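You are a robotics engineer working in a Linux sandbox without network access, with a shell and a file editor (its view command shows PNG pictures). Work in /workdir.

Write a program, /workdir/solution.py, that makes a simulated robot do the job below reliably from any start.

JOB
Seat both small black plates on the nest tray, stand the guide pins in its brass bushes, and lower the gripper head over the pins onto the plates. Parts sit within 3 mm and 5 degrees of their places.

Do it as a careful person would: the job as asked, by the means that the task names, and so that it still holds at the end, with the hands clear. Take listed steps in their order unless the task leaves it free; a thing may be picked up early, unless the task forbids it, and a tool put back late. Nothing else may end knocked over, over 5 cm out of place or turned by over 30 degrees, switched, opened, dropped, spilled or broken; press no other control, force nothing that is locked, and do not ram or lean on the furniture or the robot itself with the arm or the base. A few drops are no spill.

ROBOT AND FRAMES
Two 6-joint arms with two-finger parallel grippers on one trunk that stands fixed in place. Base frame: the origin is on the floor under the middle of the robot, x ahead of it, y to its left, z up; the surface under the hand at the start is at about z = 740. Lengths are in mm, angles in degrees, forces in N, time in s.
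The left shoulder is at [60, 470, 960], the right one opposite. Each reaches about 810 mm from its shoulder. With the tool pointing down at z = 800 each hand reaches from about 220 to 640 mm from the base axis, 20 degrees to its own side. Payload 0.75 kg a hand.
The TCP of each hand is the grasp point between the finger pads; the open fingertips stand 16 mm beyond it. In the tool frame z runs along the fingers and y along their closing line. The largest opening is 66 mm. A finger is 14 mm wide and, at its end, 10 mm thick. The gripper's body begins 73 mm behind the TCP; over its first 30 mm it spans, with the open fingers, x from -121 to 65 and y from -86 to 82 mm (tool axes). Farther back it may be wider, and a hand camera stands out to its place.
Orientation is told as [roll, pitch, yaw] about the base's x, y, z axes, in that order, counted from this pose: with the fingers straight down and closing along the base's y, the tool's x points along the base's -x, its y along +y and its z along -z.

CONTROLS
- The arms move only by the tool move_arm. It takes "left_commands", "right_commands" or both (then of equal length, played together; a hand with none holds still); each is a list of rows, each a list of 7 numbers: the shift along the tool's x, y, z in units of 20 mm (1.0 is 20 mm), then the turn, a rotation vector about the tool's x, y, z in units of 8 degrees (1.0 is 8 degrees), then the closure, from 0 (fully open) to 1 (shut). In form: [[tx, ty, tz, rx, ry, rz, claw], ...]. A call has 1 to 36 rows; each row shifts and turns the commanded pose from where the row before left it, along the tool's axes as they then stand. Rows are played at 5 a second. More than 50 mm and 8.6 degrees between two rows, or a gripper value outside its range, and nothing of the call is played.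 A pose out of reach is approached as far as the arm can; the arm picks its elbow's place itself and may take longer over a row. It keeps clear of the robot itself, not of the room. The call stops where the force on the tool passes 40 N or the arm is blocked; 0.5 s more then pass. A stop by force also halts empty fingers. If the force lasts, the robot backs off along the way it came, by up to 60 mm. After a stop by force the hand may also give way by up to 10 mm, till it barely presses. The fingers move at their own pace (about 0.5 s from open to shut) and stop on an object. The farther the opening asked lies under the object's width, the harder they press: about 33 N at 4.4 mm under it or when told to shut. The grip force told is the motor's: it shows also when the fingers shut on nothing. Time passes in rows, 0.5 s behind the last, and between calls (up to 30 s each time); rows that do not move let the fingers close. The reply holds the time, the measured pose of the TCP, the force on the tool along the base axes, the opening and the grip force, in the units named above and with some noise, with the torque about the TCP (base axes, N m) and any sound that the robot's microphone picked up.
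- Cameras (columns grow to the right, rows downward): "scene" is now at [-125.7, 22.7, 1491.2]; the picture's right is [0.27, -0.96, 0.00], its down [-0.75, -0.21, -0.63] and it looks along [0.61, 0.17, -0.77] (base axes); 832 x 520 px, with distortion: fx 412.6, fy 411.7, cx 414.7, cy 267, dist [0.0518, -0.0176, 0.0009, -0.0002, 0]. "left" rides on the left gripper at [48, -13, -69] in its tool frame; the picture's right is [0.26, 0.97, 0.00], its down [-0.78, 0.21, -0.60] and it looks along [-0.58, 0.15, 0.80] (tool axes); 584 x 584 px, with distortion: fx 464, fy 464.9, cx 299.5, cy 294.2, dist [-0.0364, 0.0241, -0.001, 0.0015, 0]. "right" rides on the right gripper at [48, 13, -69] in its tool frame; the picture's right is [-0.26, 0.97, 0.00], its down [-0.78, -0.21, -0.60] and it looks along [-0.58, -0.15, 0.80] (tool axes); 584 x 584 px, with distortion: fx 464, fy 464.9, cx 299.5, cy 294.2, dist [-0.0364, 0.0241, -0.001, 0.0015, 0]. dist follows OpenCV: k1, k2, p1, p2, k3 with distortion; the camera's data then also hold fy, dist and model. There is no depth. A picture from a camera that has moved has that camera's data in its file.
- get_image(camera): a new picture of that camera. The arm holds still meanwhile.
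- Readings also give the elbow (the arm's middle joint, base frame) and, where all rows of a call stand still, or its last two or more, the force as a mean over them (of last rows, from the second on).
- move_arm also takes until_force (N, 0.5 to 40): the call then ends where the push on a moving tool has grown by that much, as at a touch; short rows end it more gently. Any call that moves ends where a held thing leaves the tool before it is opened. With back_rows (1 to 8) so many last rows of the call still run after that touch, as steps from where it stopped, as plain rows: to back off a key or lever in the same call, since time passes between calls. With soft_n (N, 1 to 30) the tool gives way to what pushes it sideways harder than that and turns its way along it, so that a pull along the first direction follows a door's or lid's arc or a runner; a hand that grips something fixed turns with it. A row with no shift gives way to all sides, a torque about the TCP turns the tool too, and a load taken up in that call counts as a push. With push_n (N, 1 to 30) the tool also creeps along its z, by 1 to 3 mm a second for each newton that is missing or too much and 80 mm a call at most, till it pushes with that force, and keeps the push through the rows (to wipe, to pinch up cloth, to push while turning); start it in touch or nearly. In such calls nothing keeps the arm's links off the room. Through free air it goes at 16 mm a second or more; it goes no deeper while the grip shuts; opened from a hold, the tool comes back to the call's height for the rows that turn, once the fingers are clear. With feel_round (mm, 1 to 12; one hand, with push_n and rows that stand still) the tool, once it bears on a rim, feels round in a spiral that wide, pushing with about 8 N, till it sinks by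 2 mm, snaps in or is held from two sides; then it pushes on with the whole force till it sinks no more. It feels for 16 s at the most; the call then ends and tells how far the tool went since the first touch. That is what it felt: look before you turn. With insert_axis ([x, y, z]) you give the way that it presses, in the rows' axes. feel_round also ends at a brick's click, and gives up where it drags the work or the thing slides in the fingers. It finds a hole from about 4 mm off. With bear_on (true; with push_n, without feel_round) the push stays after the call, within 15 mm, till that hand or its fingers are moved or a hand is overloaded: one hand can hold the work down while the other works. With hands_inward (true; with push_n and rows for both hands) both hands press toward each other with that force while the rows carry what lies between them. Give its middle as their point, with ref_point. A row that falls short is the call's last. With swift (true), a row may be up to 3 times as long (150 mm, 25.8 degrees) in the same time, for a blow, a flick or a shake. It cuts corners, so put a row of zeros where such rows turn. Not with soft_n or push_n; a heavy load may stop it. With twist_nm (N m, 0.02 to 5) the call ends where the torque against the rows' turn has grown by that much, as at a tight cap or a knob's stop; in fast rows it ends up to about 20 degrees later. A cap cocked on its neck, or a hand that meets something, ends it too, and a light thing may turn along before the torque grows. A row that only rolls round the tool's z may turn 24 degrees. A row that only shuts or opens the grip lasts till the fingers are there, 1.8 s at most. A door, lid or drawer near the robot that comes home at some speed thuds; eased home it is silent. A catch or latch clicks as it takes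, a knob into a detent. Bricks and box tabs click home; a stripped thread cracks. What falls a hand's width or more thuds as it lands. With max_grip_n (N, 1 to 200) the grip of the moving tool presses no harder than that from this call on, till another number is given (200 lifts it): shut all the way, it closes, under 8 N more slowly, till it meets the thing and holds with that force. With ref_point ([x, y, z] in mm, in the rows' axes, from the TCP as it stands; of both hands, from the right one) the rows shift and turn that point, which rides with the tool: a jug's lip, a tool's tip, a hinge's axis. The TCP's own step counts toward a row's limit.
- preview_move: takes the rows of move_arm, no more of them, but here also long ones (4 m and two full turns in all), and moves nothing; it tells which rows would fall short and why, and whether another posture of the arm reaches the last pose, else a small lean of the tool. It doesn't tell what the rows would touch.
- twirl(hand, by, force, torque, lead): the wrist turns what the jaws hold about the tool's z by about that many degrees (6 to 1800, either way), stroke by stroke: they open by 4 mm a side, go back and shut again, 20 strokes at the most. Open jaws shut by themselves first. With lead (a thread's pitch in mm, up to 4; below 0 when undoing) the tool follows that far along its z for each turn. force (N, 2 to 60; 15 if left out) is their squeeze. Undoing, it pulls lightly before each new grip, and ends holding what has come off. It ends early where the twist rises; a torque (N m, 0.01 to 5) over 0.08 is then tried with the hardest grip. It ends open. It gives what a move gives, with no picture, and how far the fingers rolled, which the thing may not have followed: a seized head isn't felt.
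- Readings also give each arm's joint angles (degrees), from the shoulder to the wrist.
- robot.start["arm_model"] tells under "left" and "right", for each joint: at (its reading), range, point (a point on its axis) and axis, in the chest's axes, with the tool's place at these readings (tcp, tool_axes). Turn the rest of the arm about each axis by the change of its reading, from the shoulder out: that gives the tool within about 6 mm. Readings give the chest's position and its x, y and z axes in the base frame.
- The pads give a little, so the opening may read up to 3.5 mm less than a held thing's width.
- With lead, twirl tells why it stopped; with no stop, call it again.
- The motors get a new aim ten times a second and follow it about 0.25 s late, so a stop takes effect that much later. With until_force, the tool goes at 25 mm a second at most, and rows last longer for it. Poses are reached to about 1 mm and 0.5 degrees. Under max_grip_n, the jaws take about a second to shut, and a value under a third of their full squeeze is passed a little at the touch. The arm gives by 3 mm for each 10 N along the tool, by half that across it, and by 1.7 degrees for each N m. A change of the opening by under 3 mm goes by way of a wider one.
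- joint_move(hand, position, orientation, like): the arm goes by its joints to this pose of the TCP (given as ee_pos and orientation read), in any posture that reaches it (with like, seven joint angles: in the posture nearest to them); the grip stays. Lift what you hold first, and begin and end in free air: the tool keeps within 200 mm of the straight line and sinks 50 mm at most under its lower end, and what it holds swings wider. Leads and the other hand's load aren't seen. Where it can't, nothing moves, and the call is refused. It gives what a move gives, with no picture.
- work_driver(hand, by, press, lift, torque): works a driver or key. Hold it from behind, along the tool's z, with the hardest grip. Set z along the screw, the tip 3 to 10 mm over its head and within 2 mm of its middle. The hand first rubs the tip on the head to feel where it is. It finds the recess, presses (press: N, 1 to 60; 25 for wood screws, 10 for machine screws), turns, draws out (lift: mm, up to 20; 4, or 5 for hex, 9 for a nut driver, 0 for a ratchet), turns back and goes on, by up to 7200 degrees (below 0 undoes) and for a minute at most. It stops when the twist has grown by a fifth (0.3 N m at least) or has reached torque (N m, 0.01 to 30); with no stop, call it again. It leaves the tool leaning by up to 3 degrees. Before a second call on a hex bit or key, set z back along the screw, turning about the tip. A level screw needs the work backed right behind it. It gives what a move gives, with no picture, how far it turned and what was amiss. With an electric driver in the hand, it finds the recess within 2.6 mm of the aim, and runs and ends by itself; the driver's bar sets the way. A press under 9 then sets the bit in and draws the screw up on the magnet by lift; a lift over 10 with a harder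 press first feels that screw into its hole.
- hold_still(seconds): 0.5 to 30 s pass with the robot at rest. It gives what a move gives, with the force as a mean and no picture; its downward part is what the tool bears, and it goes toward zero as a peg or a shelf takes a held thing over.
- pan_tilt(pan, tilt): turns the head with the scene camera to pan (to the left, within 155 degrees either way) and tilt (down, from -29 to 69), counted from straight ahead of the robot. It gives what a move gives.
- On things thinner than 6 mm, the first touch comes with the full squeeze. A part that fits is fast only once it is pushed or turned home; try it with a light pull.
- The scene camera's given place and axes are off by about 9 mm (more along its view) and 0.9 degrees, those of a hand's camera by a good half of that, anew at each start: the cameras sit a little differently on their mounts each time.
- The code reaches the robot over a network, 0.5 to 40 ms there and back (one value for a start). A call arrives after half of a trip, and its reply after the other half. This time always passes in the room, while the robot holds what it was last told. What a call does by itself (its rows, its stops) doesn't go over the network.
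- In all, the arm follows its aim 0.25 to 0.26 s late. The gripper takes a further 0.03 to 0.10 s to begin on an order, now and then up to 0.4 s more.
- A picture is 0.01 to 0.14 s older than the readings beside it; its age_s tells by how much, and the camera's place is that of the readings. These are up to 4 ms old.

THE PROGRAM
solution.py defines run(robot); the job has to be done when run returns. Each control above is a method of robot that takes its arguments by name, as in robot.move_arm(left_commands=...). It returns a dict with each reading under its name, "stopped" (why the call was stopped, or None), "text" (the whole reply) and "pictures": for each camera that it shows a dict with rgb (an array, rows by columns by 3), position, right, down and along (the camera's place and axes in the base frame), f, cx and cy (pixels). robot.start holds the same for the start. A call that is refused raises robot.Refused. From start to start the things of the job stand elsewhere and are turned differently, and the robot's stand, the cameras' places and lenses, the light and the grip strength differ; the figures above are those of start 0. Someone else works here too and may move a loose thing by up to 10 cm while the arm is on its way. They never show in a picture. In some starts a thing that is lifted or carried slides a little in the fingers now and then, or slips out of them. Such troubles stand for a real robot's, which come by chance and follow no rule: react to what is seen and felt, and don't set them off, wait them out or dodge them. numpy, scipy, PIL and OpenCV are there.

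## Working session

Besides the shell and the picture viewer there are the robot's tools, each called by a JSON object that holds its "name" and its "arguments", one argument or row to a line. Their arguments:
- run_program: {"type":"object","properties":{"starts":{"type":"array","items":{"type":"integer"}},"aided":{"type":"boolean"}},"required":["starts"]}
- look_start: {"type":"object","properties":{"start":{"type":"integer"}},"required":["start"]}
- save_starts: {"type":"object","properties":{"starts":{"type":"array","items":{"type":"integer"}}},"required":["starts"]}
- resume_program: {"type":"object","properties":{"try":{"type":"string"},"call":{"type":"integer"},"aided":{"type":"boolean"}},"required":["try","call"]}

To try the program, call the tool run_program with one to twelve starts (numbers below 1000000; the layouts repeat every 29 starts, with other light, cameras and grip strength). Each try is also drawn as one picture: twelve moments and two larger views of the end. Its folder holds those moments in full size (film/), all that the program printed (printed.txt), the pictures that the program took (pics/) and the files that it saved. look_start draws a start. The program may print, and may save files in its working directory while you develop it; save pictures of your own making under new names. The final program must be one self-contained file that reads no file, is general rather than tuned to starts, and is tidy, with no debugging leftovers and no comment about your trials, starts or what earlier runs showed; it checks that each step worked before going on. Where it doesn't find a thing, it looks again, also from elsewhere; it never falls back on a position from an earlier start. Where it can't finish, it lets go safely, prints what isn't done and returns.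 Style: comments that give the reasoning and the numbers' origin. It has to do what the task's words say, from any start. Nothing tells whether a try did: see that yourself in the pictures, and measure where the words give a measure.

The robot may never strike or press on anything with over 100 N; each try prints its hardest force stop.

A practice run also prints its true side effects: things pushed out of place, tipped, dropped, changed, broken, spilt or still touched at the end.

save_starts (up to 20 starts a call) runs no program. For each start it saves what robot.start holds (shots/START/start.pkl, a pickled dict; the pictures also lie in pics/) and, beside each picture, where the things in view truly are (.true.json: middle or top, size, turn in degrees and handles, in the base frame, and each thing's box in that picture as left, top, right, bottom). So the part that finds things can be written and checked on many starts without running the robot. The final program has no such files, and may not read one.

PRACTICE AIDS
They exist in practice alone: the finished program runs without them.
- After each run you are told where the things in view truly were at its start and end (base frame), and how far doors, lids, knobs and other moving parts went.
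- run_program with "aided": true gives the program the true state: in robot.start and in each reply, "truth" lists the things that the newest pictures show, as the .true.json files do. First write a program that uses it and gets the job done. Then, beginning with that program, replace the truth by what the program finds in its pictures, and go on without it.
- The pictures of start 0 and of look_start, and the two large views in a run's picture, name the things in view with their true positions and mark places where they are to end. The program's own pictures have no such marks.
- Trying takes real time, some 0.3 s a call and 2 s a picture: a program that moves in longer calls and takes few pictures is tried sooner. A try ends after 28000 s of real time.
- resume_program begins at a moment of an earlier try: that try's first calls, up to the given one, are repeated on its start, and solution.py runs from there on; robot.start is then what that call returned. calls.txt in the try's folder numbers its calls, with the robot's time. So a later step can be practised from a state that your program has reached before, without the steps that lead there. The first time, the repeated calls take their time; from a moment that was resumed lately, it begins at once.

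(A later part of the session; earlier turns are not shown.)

{"name": "run_program", "arguments": {
  "starts": [0,1,2],
  "aided": true
}}

```text
start 0: the program ran to its end; ended at 1434 s after 500 calls; force stops 0; side effects: none; picture: runs/033_start0/film.png
truly, at the start (base frame, mm): small black plate middle [563.0, 62.0, 744.0], turned -99.0 degrees; guide pin middle [277.0, 21.0, 792.0], turned -91.0 degrees; small black plate middle [345.0, -114.0, 752.0], turned -159.0 degrees; guide pin middle [327.0, 20.0, 792.0], turned -91.0 degrees; gripper head middle [567.0, 254.0, 793.0], turned 59.0 degrees; red plug middle [392.0, 401.0, 746.0], turned -90.0 degrees; nest tray middle [315.0, 190.0, 757.0], turned -90.0 degrees; blue plug middle [324.0, 401.0, 746.0], turned -90.0 degrees; parking stand middle [556.0, 193.0, 761.0], turned -90.0 degrees; pin block middle [302.0, 21.0, 752.0], turned -91.0 degrees; case middle [301.0, -176.0, 748.0], turned -106.0 degrees; yellow plug middle [256.0, 401.0, 746.0], turned -90.0 degrees; red plug middle [426.0, 491.0, 746.0], turned -90.0 degrees; blue plug middle [358.0, 491.0, 746.0], turned -90.0 degrees; yellow plug middle [290.0, 491.0, 746.0], turned -90.0 degrees; ribbed rest middle [455.0, 65.0, 748.0], turned -90.0 degrees
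truly, at the end (base frame, mm): small black plate middle [315.0, 158.0, 772.0], turned 90.0 degrees; guide pin middle [277.0, 21.0, 792.0], turned -91.0 degrees; small black plate middle [315.0, 222.0, 772.0], turned 90.0 degrees; guide pin middle [327.0, 20.0, 792.0], turned -91.0 degrees; gripper head middle [567.0, 254.0, 793.0], turned 59.0 degrees; blue plug middle [358.0, 491.0, 746.0], turned -90.0 degrees; yellow plug middle [290.0, 491.0, 746.0], turned -90.0 degrees; brown mailer middle [353.0, -465.0, 741.0], turned -90.0 degrees; brown mailer right front ear middle [280.0, -565.0, 741.0], turned to -0.0 degrees (shut 90.0, open 0.0); brown mailer right outer wall middle [353.0, -578.0, 741.0], turned to -0.0 degrees (shut 90.0, open 0.0); brown mailer front wall middle [279.0, -465.0, 741.0], turned to 0.0 degrees (shut 90.0, open 0.0); red plug middle [426.0, 491.0, 746.0], turned -90.0 degrees; brown mailer right wall top middle [353.0, -610.0, 741.0], turned to -0.0 degrees (shut 90.0, open 0.0); blue plug middle [324.0, 401.0, 746.0], turned -90.0 degrees; brown mailer right back ear middle [426.0, -565.0, 741.0], turned to 0.0 degrees (shut 90.0, open 0.0); brown mailer back wall middle [428.0, -465.0, 741.0], turned to -0.0 degrees (shut 90.0, open 0.0)
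truly, parts that move: brown mailer right outer wall turns from 90 (shut) to 0 (open) degrees: -0 at the start, -0 to -0 on the way, -0 at the end; brown mailer right front ear turns from 90 (shut) to 0 (open) degrees: -0 at the start, -0 to -0 on the way, -0 at the end; brown mailer front wall turns from 90 (shut) to 0 (open) degrees: 0 at the start, 0 to 0 on the way, 0 at the end; brown mailer right wall top turns from 90 (shut) to 0 (open) degrees: -0 at the start, -0 to -0 on the way, -0 at the end; brown mailer right back ear turns from 90 (shut) to 0 (open) degrees: 0 at the start, 0 to 0 on the way, 0 at the end; brown mailer back wall turns from 90 (shut) to 0 (open) degrees: -0 at the start, -0 to -0 on the way, -0 at the end; brown mailer right inner wall turns from 90 (shut) to 0 (open) degrees: -0 at the start, -0 to -0 on the way, -0 at the end; brown mailer left front ear turns from 90 (shut) to 0 (open) degrees: -0 at the start, -0 to -0 on the way, -0 at the end
Trouble: the plate couldn't be brought to its place as it was held.
Trouble: the plate is no longer where it was.
Trouble: the plate is no longer where it was.
Trouble: no hand can bring the plate to its place.
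Trouble: the plate isn't where it was put.
The plates are seated, the pins stand in the bushes, and the head rests on the plates.
calls 501 pics 121 cpu 762

start 1: the program ran to its end; ended at 698 s after 273 calls; force stops 0; side effects: none; picture: runs/033_start1/film.png
truly, at the start (base frame, mm): small black plate middle [440.0, 177.0, 744.0], turned -21.0 degrees; guide pin middle [285.0, -30.0, 792.0], turned -71.0 degrees; small black plate middle [499.0, -63.0, 758.0], turned -162.0 degrees; guide pin middle [333.0, -14.0, 792.0], turned -71.0 degrees; gripper head middle [615.0, 158.0, 793.0], turned -90.0 degrees; red plug middle [392.0, 351.0, 746.0], turned -90.0 degrees; nest tray middle [315.0, 140.0, 757.0], turned -90.0 degrees; blue plug middle [324.0, 351.0, 746.0], turned -90.0 degrees; yellow plug middle [256.0, 351.0, 746.0], turned -90.0 degrees; pin block middle [309.0, -22.0, 752.0], turned -71.0 degrees; blue plug middle [358.0, 441.0, 746.0], turned -90.0 degrees; red plug middle [426.0, 441.0, 746.0], turned -90.0 degrees; yellow plug middle [290.0, 441.0, 746.0], turned -90.0 degrees; case middle [320.0, -205.0, 748.0], turned -87.0 degrees; parking stand middle [589.0, 102.0, 761.0], turned -99.0 degrees; ribbed rest middle [467.0, -36.0, 748.0], turned -80.0 degrees
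truly, at the end (base frame, mm): small black plate middle [315.0, 172.0, 772.0], turned 90.0 degrees; guide pin middle [285.0, -30.0, 792.0], turned -71.0 degrees; small black plate middle [315.0, 108.0, 772.0], turned 90.0 degrees; guide pin middle [333.0, -14.0, 792.0], turned -71.0 degrees; gripper head middle [615.0, 158.0, 793.0], turned -90.0 degrees; brown mailer middle [353.0, -515.0, 741.0], turned -90.0 degrees; brown mailer front wall middle [279.0, -515.0, 741.0], turned to 0.0 degrees (shut 90.0, open 0.0); blue plug middle [358.0, 441.0, 746.0], turned -90.0 degrees; yellow plug middle [290.0, 441.0, 746.0], turned -90.0 degrees; brown mailer back wall middle [428.0, -515.0, 741.0], turned to -0.0 degrees (shut 90.0, open 0.0); brown mailer right front ear middle [280.0, -615.0, 741.0], turned to -0.0 degrees (shut 90.0, open 0.0); brown mailer right outer wall middle [353.0, -628.0, 741.0], turned to -0.0 degrees (shut 90.0, open 0.0); brown mailer left front ear middle [280.0, -415.0, 741.0], turned to -0.0 degrees (shut 90.0, open 0.0); brown mailer left outer wall middle [353.0, -402.0, 741.0], turned to -0.0 degrees (shut 90.0, open 0.0); red plug middle [426.0, 441.0, 746.0], turned -90.0 degrees; brown mailer right back ear middle [426.0, -615.0, 741.0], turned to 0.0 degrees (shut 90.0, open 0.0)
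truly, parts that move: brown mailer front wall turns from 90 (shut) to 0 (open) degrees: 0 at the start, 0 to 0 on the way, 0 at the end; brown mailer back wall turns from 90 (shut) to 0 (open) degrees: -0 at the start, -0 to -0 on the way, -0 at the end; brown mailer right front ear turns from 90 (shut) to 0 (open) degrees: -0 at the start, -0 to -0 on the way, -0 at the end; brown mailer left front ear turns from 90 (shut) to 0 (open) degrees: -0 at the start, -0 to -0 on the way, -0 at the end; brown mailer right outer wall turns from 90 (shut) to 0 (open) degrees: -0 at the start, -0 to -0 on the way, -0 at the end; brown mailer left outer wall turns from 90 (shut) to 0 (open) degrees: -0 at the start, -0 to -0 on the way, -0 at the end; brown mailer right back ear turns from 90 (shut) to 0 (open) degrees: 0 at the start, 0 to 0 on the way, 0 at the end; brown mailer left back ear turns from 90 (shut) to 0 (open) degrees: 0 at the start, 0 to 0 on the way, 0 at the end
Trouble: the plate isn't where it was put.
The plates are seated, the pins stand in the bushes, and the head rests on the plates.
calls 274 pics 58 cpu 281

start 2: the program ran to its end; ended at 549 s after 247 calls; force stops 0; side effects: none; picture: runs/033_start2/film.png
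truly, at the start (base frame, mm): small black plate middle [528.0, 161.0, 760.0], turned -101.0 degrees; guide pin middle [356.0, 92.0, 792.0], turned -86.0 degrees; small black plate middle [518.0, -18.0, 744.0], turned -61.0 degrees; guide pin middle [406.0, 95.0, 792.0], turned -86.0 degrees; gripper head middle [592.0, 287.0, 789.0], turned -17.0 degrees; red plug middle [442.0, 452.0, 746.0], turned -90.0 degrees; blue plug middle [374.0, 452.0, 746.0], turned -90.0 degrees; parking stand middle [542.0, 297.0, 761.0], turned -99.0 degrees; pin block middle [381.0, 94.0, 752.0], turned -86.0 degrees; nest tray middle [365.0, 240.0, 757.0], turned -90.0 degrees; yellow plug middle [306.0, 452.0, 746.0], turned -90.0 degrees; blue plug middle [408.0, 542.0, 746.0], turned -90.0 degrees; red plug middle [476.0, 542.0, 746.0], turned -90.0 degrees; yellow plug middle [340.0, 542.0, 746.0], turned -90.0 degrees; brown mailer left inner wall middle [403.0, -239.0, 741.0], turned to -0.0 degrees (shut 90.0, open 0.0); case middle [514.0, -121.0, 748.0], turned -51.0 degrees
truly, at the end (base frame, mm): small black plate middle [365.0, 208.0, 772.0], turned -90.0 degrees; guide pin middle [356.0, 92.0, 792.0], turned -86.0 degrees; small black plate middle [365.0, 272.0, 772.0], turned 90.0 degrees; guide pin middle [406.0, 95.0, 792.0], turned -86.0 degrees; gripper head middle [592.0, 287.0, 789.0], turned -17.0 degrees; yellow plug middle [340.0, 542.0, 746.0], turned -90.0 degrees; brown mailer right front ear middle [330.0, -514.0, 741.0], turned to -0.0 degrees (shut 90.0, open 0.0); yellow plug middle [306.0, 452.0, 746.0], turned -90.0 degrees; brown mailer right outer wall middle [403.0, -527.0, 741.0], turned to -0.0 degrees (shut 90.0, open 0.0); blue plug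 middle [374.0, 452.0, 746.0], turned -90.0 degrees; blue plug middle [408.0, 542.0, 746.0], turned -90.0 degrees; brown mailer right wall top middle [403.0, -560.0, 741.0], turned to -0.0 degrees (shut 90.0, open 0.0); brown mailer front wall middle [329.0, -415.0, 741.0], turned to 0.0 degrees (shut 90.0, open 0.0); brown mailer right inner wall middle [403.0, -591.0, 741.0], turned to -0.0 degrees (shut 90.0, open 0.0); brown mailer middle [403.0, -415.0, 741.0], turned -90.0 degrees; red plug middle [442.0, 452.0, 746.0], turned -90.0 degrees
truly, parts that move: brown mailer left inner wall turns from 90 (shut) to 0 (open) degrees: -0 at the start, -0 to -0 on the way, -0 at the end; brown mailer right front ear turns from 90 (shut) to 0 (open) degrees: -0 at the start, -0 to -0 on the way, -0 at the end; brown mailer right outer wall turns from 90 (shut) to 0 (open) degrees: -0 at the start, -0 to -0 on the way, -0 at the end; brown mailer right wall top turns from 90 (shut) to 0 (open) degrees: -0 at the start, -0 to -0 on the way, -0 at the end; brown mailer right inner wall turns from 90 (shut) to 0 (open) degrees: -0 at the start, -0 to -0 on the way, -0 at the end; brown mailer front wall turns from 90 (shut) to 0 (open) degrees: 0 at the start, 0 to 0 on the way, 0 at the end; brown mailer right back ear turns from 90 (shut) to 0 (open) degrees: 0 at the start, 0 to 0 on the way, 0 at the end; brown mailer back wall turns from 90 (shut) to 0 (open) degrees: -0 at the start, -0 to -0 on the way, -0 at the end
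Trouble: the plate isn't where it was put.
The plates are seated, the pins stand in the bushes, and the head rests on the plates.
calls 248 pics 51 cpu 236
```

```bash
cd /workdir && ls && wc -l src/*.py && cat build.sh lg.sh
```

```text
T5.pkl
T5b.pkl
__pycache__
ba.pkl
base.py
build.sh
cal8.pkl
crop.py
dev.py
ev.py
exp_band.py
exp_close.py
exp_data.py
exp_drop.py
exp_feel.py
exp_fine.py
exp_first.py
exp_flip.py
exp_hand.py
exp_lift.py
exp_noise.py
exp_survey.py
exp_touch.py
fitshape.py
grid.py
kin.py
lg.sh
lib.py
mont.py
pics
pv.py
resume_tail.py
rs.sh
runs
shots
show.py
sight.pkl
smoke.py
solution.py
src
start0
sub.py
t1.py
t10.py
t11.py
t12.py
t13.py
t14.py
t15.py
t16.py
t17.py
t18.py
t19.py
t2.py
t20.py
t21.py
t22.py
t23.py
t24.py
t25.py
t26.py
t27.py
t28.py
t29.py
t3.py
t30.py
t31.py
t32.py
t33.py
t34.py
t35.py
t36.py
t37.py
t38.py
t39.py
t4.py
t40.py
t41.py
t42.py
t43.py
t44.py
t45.py
t46.py
t47.py
t48.py
t49.py
t5.py
t50.py
t51.py
t52.py
t53.py
t54.py
t55.py
t56.py
t57.py
t58.py
t59.py
t6.py
t60.py
t61.py
t62.py
t63.py
t64.py
t65.py
t66.py
t67.py
t68.py
t69.py
t7.py
t70.py
t71.py
t72.py
t73.py
t74.py
t75.py
t76.py
t77.py
t78.py
t8.py
t9.py
top.py
truth.pkl
v
vis0.py
    96 src/10_geom.py
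   144 src/12_shapes.py
    48 src/14_things.py
   256 src/16_vision.py
    64 src/17_find.py
    49 src/18_hand.py
    73 src/19_linkage.py
   187 src/20_arm.py
   148 src/30_room.py
   222 src/35_plan.py
   249 src/40_cell.py
   365 src/50_job.py
    38 src/dev_rec.py
  1939 total
#!/bin/bash
# build.sh [extra files]  -> solution.py with dev tail
cat src/[0-9]*.py "$@" src/dev_rec.py > solution.py
#!/bin/bash
# lg.sh run.start [pattern to keep]
d=$(printf "runs/%03d_start%s" ${1%.*} ${1#*.})
if [ -n "$2" ]; then grep -E "$2" $d/log.txt | cut -c1-${W:-170}; else grep -v "check\|home?\|found\|STOPPED\|tray" $d/log.txt | cut -c1-${W:-170}; fi
```

```bash
cd /workdir && W=150 ./lg.sh 33.0 'EXP|MISHAP|PLAN|PUT|hover|shut|after|found plate' | head -90
```

```text
[73]   found plate 0.89 [567.   61.7 742.9] [  0.2  -1.4 171.1] ([563.0, 62.0, 744.0], -99.0, 0)
[73]   found plate 0.79 [ 347.9 -114.5  751.4] [ 15.3  21.8 109.3] ([345.0, -114.0, 752.0], -159.0, 22)
[79] hover plate 0.95 104 moved [-0.2 -1.2 -0.5] ([563.0, 62.0, 744.0], -99.0, 0)
[85] hover plate 0.95 105 moved [-0.2 -0.5 -0.4] ([563.0, 62.0, 744.0], -99.0, 0)
[86] shut 45.20 [-0.6  1.4 -0.3] [ 3.1 -2.5  0.2]
[89] PUT False 1.06 63.20 [ 96.  166.   45.4]
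[102] after -0.23 110 [ 0.2 -0.4 -0.2] tilt 0.44 False ([412.0, 318.0, 744.0], -180.0, 180)
[102] EXP the plate isn't where it was put
[115]   found plate 0.80 [415.3 316.9 738.4] [ 123.4 -124.6   -5.7] ([412.0, 318.0, 744.0], -180.0, 180)
[121] hover plate -0.08 104 moved [ 0.1 -1.2  0.1] ([349.0, -63.0, 744.0], -167.0, 0)
[121] EXP the plate is no longer where it was
[174]   found plate 0.83 [353.  -63.  741.8] [  0.9  -0.3 -77.6] ([349.0, -63.0, 744.0], -167.0, 0)
[174] EXP flipped [np.float64(-0.99), np.float64(1.0)]
[174] PLAN plate 0 9.67 ('left', 46, 33, 62)
[180] hover plate 0.79 98 moved [ 0.8 -0.3 -2.8] ([412.0, 318.0, 744.0], -180.0, 180)
[185] hover plate 0.76 92 moved [-0.1  0.8 -0.5] ([412.0, 318.0, 744.0], -180.0, 180)
[186] shut 45.30 [ 0.4 -4.7  2. ] [ 2.9 -3.8  8.3]
[194] MISHAP the plate couldn't be brought to its place as it was held
[207]   found plate 0.80 [423.2 232.7 740.3] [-124.2 -123.    12.6] None
[207] PLAN plate 0 10.83 ('left', 46, 32, 62)
[212] hover plate 0.82 98 moved [ 1.7 -0.2 -5. ] None
[212] PLAN plate 0 11.90 ('left', 46, 34, 62)
[218] hover plate 0.63 88 moved [-0.6 -2.  -0.4] None
[218] MISHAP the plate is no longer where it was
[232]   found plate 0.80 [423.3 231.3 741.7] [-118.6 -121.     6.2] None
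[232] PLAN plate 0 11.75 ('left', 46, 37, 62)
[237] hover plate 0.63 142 moved [ 1.9  2.1 -2.8] None
[237] MISHAP the plate is no longer where it was
[362]   found plate 0.59 [454.7  35.9 754.8] [22.  20.2 88.5] None
[362] PLAN plate 0 inf None
[362] PLAN plate 1 inf None
[362] PLAN plate 0 4.72 ('left', 46, 1, 62)
[368] hover plate 0.88 72 moved [-0.5 -1.5 -0.2] None
[376] hover plate 0.90 82 moved [ 0.4  0.9 -1. ] None
[377] shut 45.00 [-0.2 -1.3  0.6] [ 1.4 -3.4  5.4]
[380] PUT True 0.00 63.00 [ 0. 32. 32.]
[393] after 0.94 80 [-0.2  0.  -0.1] tilt 0.13 True None
[393] PLAN plate 0 inf None
[403]   found plate 0.82 [424.2 233.3 741.6] [ -2.7   2.3 -89.6] None
[403] MISHAP no hand can bring the plate to its place
[416] PLAN plate 0 0.78 ('left', 46, 3, 62)
[421] hover plate 0.91 100 moved [-0.2 -0.1 -1.7] None
[421] PLAN plate 0 13.37 ('left', 46, 33, 62)
[427] hover plate 0.89 93 moved [ 0.6 -0.6 -1.5] None
[432] hover plate 0.85 95 moved [ 0.1 -0.5  0.3] None
[433] shut 45.20 [ 0.6 -0.5 -0.5] [ 0.6 -2.2  4. ]
[437] PUT False 7.73 63.20 [ 96.  166.   45.4]
[450] after -0.25 95 [ 2.2  0.1 -0. ] tilt 0.35 False ([413.0, 315.0, 744.0], 0.0, 0)
[450] MISHAP the plate isn't where it was put
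[463]   found plate 0.79 [416.7 314.6 743.2] [ -0.1  -2.6 -89.9] ([413.0, 315.0, 744.0], 0.0, 0)
[463] PLAN plate 0 0.78 ('left', 46, 2, 62)
[468] hover plate 0.96 112 moved [ 0.9 -0.3 -2.3] ([413.0, 315.0, 744.0], 0.0, 0)
[472] hover plate 0.93 115 moved [-0.5 -0.3 -0.1] ([413.0, 315.0, 744.0], 0.0, 0)
[473] shut 45.40 [ 1.7  0.3 -0.3] [-3.   0.6  2.5]
[476] PUT True 0.50 59.40 [ -0. -32.  32.]
[487] after 0.94 112 [-0.  -0.3 -0. ] tilt 0.35 True ([315.0, 158.0, 772.0], 90.0, 0)
```

```bash
cd /workdir && wc -c src/*.py && cat src/10_geom.py src/12_shapes.py src/14_things.py
```

```text
  2477 src/10_geom.py
  6779 src/12_shapes.py
  3327 src/14_things.py
 14648 src/16_vision.py
  3690 src/17_find.py
  2478 src/18_hand.py
  3938 src/19_linkage.py
  9164 src/20_arm.py
  8220 src/30_room.py
 13357 src/35_plan.py
 13814 src/40_cell.py
 20068 src/50_job.py
  1956 src/dev_rec.py
103916 total
import collections
import contextlib
import copy
import functools
import itertools
import math

import cv2
import numpy as np
from scipy.optimize import least_squares
from scipy.spatial import ConvexHull
from scipy.spatial.transform import Rotation

TABLE = 740.0  # height of the bench top, from the task
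UP = np.array([0.0, 0.0, 1.0])


class GiveUp(Exception):
    """The job can't be finished."""


class Mishap(Exception):
    """A step went wrong in a way that a fresh look and another try may mend."""


# ---------------------------------------------------------------- poses (4x4, mm and degrees)

def unit(v):
    return v / (np.linalg.norm(v, axis=-1, keepdims=True) + 1e-12)


def pose(rotation=np.eye(3), place=(0, 0, 0)):
    T = np.eye(4)
    T[:3, :3], T[:3, 3] = rotation, place
    return T


def shift(x, y=0.0, z=0.0):
    return pose(place=x if np.ndim(x) else (x, y, z))


def turn(x, y=0.0, z=0.0):
    """The pose of a rotation vector."""
    return pose(cv2.Rodrigues(np.radians(np.array(x if np.ndim(x) else (x, y, z), float)))[0])


def nudge(x):
    """The pose of six numbers: a shift and a rotation vector."""
    T = turn(x[3:6])
    T[:3, 3] = x[:3]
    return T


def numbers(T):
    """The inverse of nudge."""
    return np.r_[T[:3, 3], np.degrees(Rotation.from_matrix(T[:3, :3]).as_rotvec())]


def inverse(T):
    return pose(T[:3, :3].T, -T[:3, :3].T @ T[:3, 3])


def carry(T, points):
    return np.asarray(points, float) @ T[:3, :3].T + T[:3, 3]


def angle(a, b):
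    return float(np.degrees(np.arccos(np.clip(unit(a) @ unit(b), -1, 1))))


def heading(v):
    return float(np.degrees(np.arctan2(v[1], v[0])))


def gap(A, B):
    """Distance and angle between two poses."""
    d = numbers(inverse(A) @ B)
    return np.linalg.norm(d[:3]), np.linalg.norm(d[3:])


def aimed(T, axis):
    """T turned the shortest way, about its origin, so that its z runs along axis."""
    return pose(turn(unit(np.cross(T[:3, 2], axis)) * angle(T[:3, 2], axis))[:3, :3] @ T[:3, :3], T[:3, 3])


def tool_axes(azimuth, lean=0.0, roll=0.0):
    """Fingers down, then leaning toward azimuth; the hand camera is on the trailing side."""
    return turn(0, 0, azimuth) @ turn(0, -lean, 0) @ turn(roll, 0, 0) @ turn(0, 180, 0)


def about_z(a):
    return np.array([[math.cos(a), -math.sin(a), 0], [math.sin(a), math.cos(a), 0], [0, 0, 1]])


def about_y(a):
    return np.array([[math.cos(a), 0, math.sin(a)], [0, 1, 0], [-math.sin(a), 0, math.cos(a)]])


# ---------------------------------------------------------------- shapes

class Solid:
    """A convex body. Its planes tell what lies inside it and what it hides."""
    rims = ()

    def __init__(self, corners):
        self.corners = np.array(corners, float)
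        self.planes = np.unique(ConvexHull(self.corners).equations.round(5), axis=0)

    def uprights(self, eye):
        return np.zeros((0, 3))

    def hides(self, eye, points, margin):
        """Whether the body, grown by margin, stands between the eye and each point."""
        at_eye = self.planes[:, :3] @ eye + self.planes[:, 3] - margin
        rate = (points - eye) @ self.planes[:, :3].T + 1e-9
        crossing = -at_eye / rate
        enters = np.where(rate < 0, crossing, 0).max(1)
        return enters < np.where(rate > 0, crossing, 1).min(1, initial=1)


def outline(length, width, radius, spacing):
    """Points round a rectangle with rounded corners, and the direction of the line at each."""
    points, tangents = [], []
    for quarter in range(4):
        a, b = np.array((length, width)[::-1 if quarter % 2 else 1]) / 2
        count = int(np.ceil(2 * (b - radius) / spacing))
        side = [(a, ((i + 0.5) / count * 2 - 1) * (b - radius), np.pi / 2) for i in range(count)]
        count = max(int(np.ceil(radius * np.pi / 2 / spacing)), 3) if radius else 0
        arc = [(a - radius * (1 - np.cos(w)), b - radius * (1 - np.sin(w)), w + np.pi / 2)
               for w in (np.arange(count) + 0.5) / max(count, 1) * np.pi / 2]
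        R = about_z(quarter * np.pi / 2)
        points += [R @ (x, y, 0) for x, y, _ in side + arc]
        tangents += [R @ (np.cos(w), np.sin(w), 0) for _, _, w in side + arc]
    return np.array(points), np.array(tangents)


class Prism(Solid):
    """An upright box, rounded box or cylinder. rims says which of its bottom and top edges show."""

    def __init__(self, length, width, radius, bottom, top, x=0.0, y=0.0, rims="bottom top", spacing=5.0):
        self.radius = radius
        self.axes = np.array([(x + sx * (length / 2 - radius), y + sy * (width / 2 - radius), 0)
                              for sx, sy in ((1, 1), (-1, 1), (-1, -1), (1, -1))])
        arcs = [(axis, np.radians(90 * i + w)) for i, axis in enumerate(self.axes) for w in (0, 30, 60, 90)]
        super().__init__(np.unique([axis + (radius * np.cos(w), radius * np.sin(w), z)
                                    for axis, w in arcs for z in (bottom, top)], axis=0))
        points, tangents = outline(length, width, radius, spacing)
        self.rims = [(points + (x, y, z), tangents) for name, z in (("bottom", bottom), ("top", top)) if name in rims]
        count = int((top - bottom) / spacing + 0.3)
        self.heights = bottom + (np.arange(count) + 0.5) / max(count, 1) * (top - bottom)

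    def uprights(self, eye):
        """Points on the upright edges: sharp corners, or where the line of sight grazes round ones."""
        feet = list(self.axes) if not self.radius else []
        for quarter, axis in enumerate(self.axes if self.radius else []):
            away = (eye - axis)[:2]
            spread = np.degrees(np.arccos(min(self.radius / (np.linalg.norm(away) + 1e-6), 1)))
            for w in (heading(away) + spread, heading(away) - spread):
                if w % 360 // 90 == quarter:
                    feet.append(axis + about_z(np.radians(w)) @ (self.radius, 0, 0))
        return np.array([foot + UP * z for foot in feet for z in self.heights]).reshape(-1, 3)


def cylinder(diameter, bottom, top, x=0.0, y=0.0, **options):
    return Prism(diameter, diameter, diameter / 2, bottom, top, x, y, **options)


def mark(length, width, radius, z, x=0.0, y=0.0, spacing=5.0):
    """A level outline on a surface: a bore's mouth, a change of colour or a drawn line."""
    points, tangents = outline(length, width, radius, spacing)
    return points + (x, y, z), tangents


def segment(a, b, count):
    a, b = np.array(a, float), np.array(b, float)
    return np.linspace(a, b, count + 2)[1:-1], np.tile(unit(b - a), (count, 1))


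def lattice(low, high, spacing):
    """Points that fill a box."""
    steps = [np.linspace(a, b, int(np.ceil(abs(b - a) / spacing)) + 1) for a, b in zip(low, high)]
    return np.array(list(itertools.product(*steps)))


class Shape:
    """A thing as prisms, with further edges (marks), thin dark lines and blank points on it.

    From below it may look like another shape.
    """

    def __init__(self, name, solids, marks=(), lines=(), blank=np.zeros((0, 3)), underside=None):
        self.name, self.solids, self.blank, self.underside = name, solids, blank, underside
        curves = [rim for solid in solids for rim in solid.rims] + list(marks) + list(lines)
        self.points, self.tangents = (np.vstack(part) for part in zip(*curves))
        self.is_line = np.arange(len(self.points)) >= len(self.points) - sum(len(p) for p, _ in lines)
        self.corners = np.vstack([solid.corners for solid in solids])
        self.middle = (self.corners.min(0) + self.corners.max(0)) / 2
        self.cloud = np.vstack([lattice(solid.corners.min(0), solid.corners.max(0), 9) for solid in solids])

    def distance(self, points):
        """About how far the nearest of these points is from the shape."""
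        return min((points @ solid.planes[:, :3].T + solid.planes[:, 3]).max(1).min() for solid in self.solids)

    def hides(self, eye, points, margin):
        return np.any([solid.hides(eye, points, margin) for solid in self.solids], axis=0)

    def facing(self, eye):
        return self.underside if self.underside and eye[2] < 0 else self

    def edges(self, eye):
        """The edge points that can be seen from eye, their directions, and which are on lines."""
        uprights = np.vstack([solid.uprights(eye) for solid in self.solids])
        points = np.vstack([self.points, uprights])
        tangents = np.vstack([self.tangents, np.tile(UP, (len(uprights), 1))])
        seen = ~self.hides(eye, points, -0.25)
        return points[seen], tangents[seen], np.r_[self.is_line, np.zeros(len(uprights), bool)][seen]


class Thing:
    """A shape at a pose."""

    def __init__(self, shape, T, score=0.0, support=0):
        self.shape, self.pose = shape, T
        self.score, self.support = score, support  # the share of its edge points that pictures bore out, of how many

    @property
    def middle(self):
        return carry(self.pose, self.shape.middle)

    @property
    def corners(self):
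        return carry(self.pose, self.shape.corners)

    @property
    def cloud(self):
        return carry(self.pose, self.shape.cloud)

    def hides(self, eye, points, margin):
        back = inverse(self.pose)
        return self.shape.hides(carry(back, eye), carry(back, points), margin)


# The things of the job, measured in pictures from several sides. Each stands on its z = 0.
NEST_Y, BUSH_Y, BUSH_TOP = 32.0, 84.0, 34.0
TRAY = Shape(
    "tray",
    [Prism(114.5, 199.2, 0, 0, 13.5, rims="top", spacing=8)]
    + [Prism(89, 43.5, 5, 13.5, 28, y=y, rims="", spacing=99) for y in (-NEST_Y, NEST_Y)]
    + [Prism(85, 38.8, 4, 28, 31.3, y=y, rims="top") for y in (-NEST_Y, NEST_Y)]
    + [cylinder(20.2, 13.5, BUSH_TOP, y=y, rims="top", spacing=3) for y in (-BUSH_Y, BUSH_Y)],
    marks=[mark(5.8, 5.8, 2.9, 31.3, y=y) for y in (-NEST_Y, NEST_Y)]
    + [mark(13.6, 13.6, 6.8, BUSH_TOP, y=y) for y in (-BUSH_Y, BUSH_Y)],
    lines=[mark(75, 29, 3.5, 31.3, y=y) for y in (-NEST_Y, NEST_Y)])

# Black glass with a bright bevel, and hollow within a flat rim below. The sides mirror what is round them,
# so their far edge doesn't show.
PLATE = Shape(
    "plate", [Prism(92.3, 46.2, 6, 0, 6.8, rims="top", spacing=4), Prism(89.8, 43.6, 4.8, 6.8, 8, rims="top", spacing=4)],
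    blank=lattice((-40, -17, 8), (40, 17, 8), 3),
    underside=Shape("plate", [Prism(92.3, 46.2, 6, 0, 6.8, rims="bottom", spacing=3)], [mark(87.3, 41.2, 3.5, 0, spacing=9)],
                    blank=lattice((-36, -13, 3), (36, 13, 3), 3)))
FLIP = shift(0, 0, 8) @ turn(180, 0, 0)  # turns a plate over in its own place
PIN_LENGTH = 94.0
# Both ends taper over 3 mm. They tell where along its axis the pin is, so they get many points.
PIN = Shape("pin", [cylinder(12, 3.2, PIN_LENGTH - 3.2, spacing=3), cylinder(8.4, 0, PIN_LENGTH, rims="", spacing=199)],
            marks=[mark(8.4, 8.4, 4.2, z, spacing=1.5) for z in (0, PIN_LENGTH)])
BLOCK = Shape("pin block", [Prism(100, 40, 0, 0, 25)])
HOLES = [shift(x, 0, 5) for x in (-25, 25)]  # where the pins stand in it
# A beam with a bush at each end, two cups bolted under it, and a block with a knob on top.
BEAM_Z, GRIP_Z = 34.0, 61.0  # the beam's underside, and the block's middle
HEAD = Shape(
    "head",
    [Prism(196, 29.8, 0, BEAM_Z, 41.7, spacing=6), Prism(43.8, 39.8, 0, 41.7, 79.8), cylinder(33.7, 79.8, 90.8, rims="top")]
    + [cylinder(21, 41.7, 53.6, x, rims="top", spacing=3) for x in (-BUSH_Y, BUSH_Y)]
    + [cylinder(21.6, 0, 2.5, x, rims="bottom", spacing=3) for x in (-NEST_Y, NEST_Y)]
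    + [cylinder(12, 2.5, 47, x, rims="", spacing=99) for x in (-NEST_Y, NEST_Y)]
    + [cylinder(6, 47, 53, x, rims="", spacing=99) for x in (-NEST_Y, NEST_Y)],
    marks=[mark(14.7, 14.7, 7.35, 53.6, x) for x in (-BUSH_Y, BUSH_Y)]
    + [mark(15.7, 15.7, 7.85, BEAM_Z, x) for x in (-BUSH_Y, BUSH_Y)])
# Other loose things on the bench, which the hands have to miss.
STAND = Shape("stand", [Prism(140, 48, 0, 0, 5, rims="top")] + [Prism(16, 40, 0, 5, 42, x, rims="top") for x in (-58, 58)])
REST = Shape("rest", [Prism(150, 75, 0, 0, 4, rims="top")] + [Prism(150, 7.6, 0, 4, 16, y=y, rims="top") for y in (-28, 28)])
CASE = Shape("case", [Prism(98, 52, 0, 0, 16)])
# Where the parts belong in the tray's frame, in the order of the job.
# A plate is hollow and drops over its nest's boss onto the ledge; a pin stands on the tray's base.
PLACES = {PLATE: [shift(0, y, 28) for y in (NEST_Y, -NEST_Y)], PIN: [shift(0, y, 13.5) for y in (BUSH_Y, -BUSH_Y)],
          HEAD: [shift(0, 0, 36) @ turn(0, 0, 90)]}
WEIGHTS = {PLATE: 0.05, PIN: 0.08, HEAD: 0.44}  # kg, from the force readings
```

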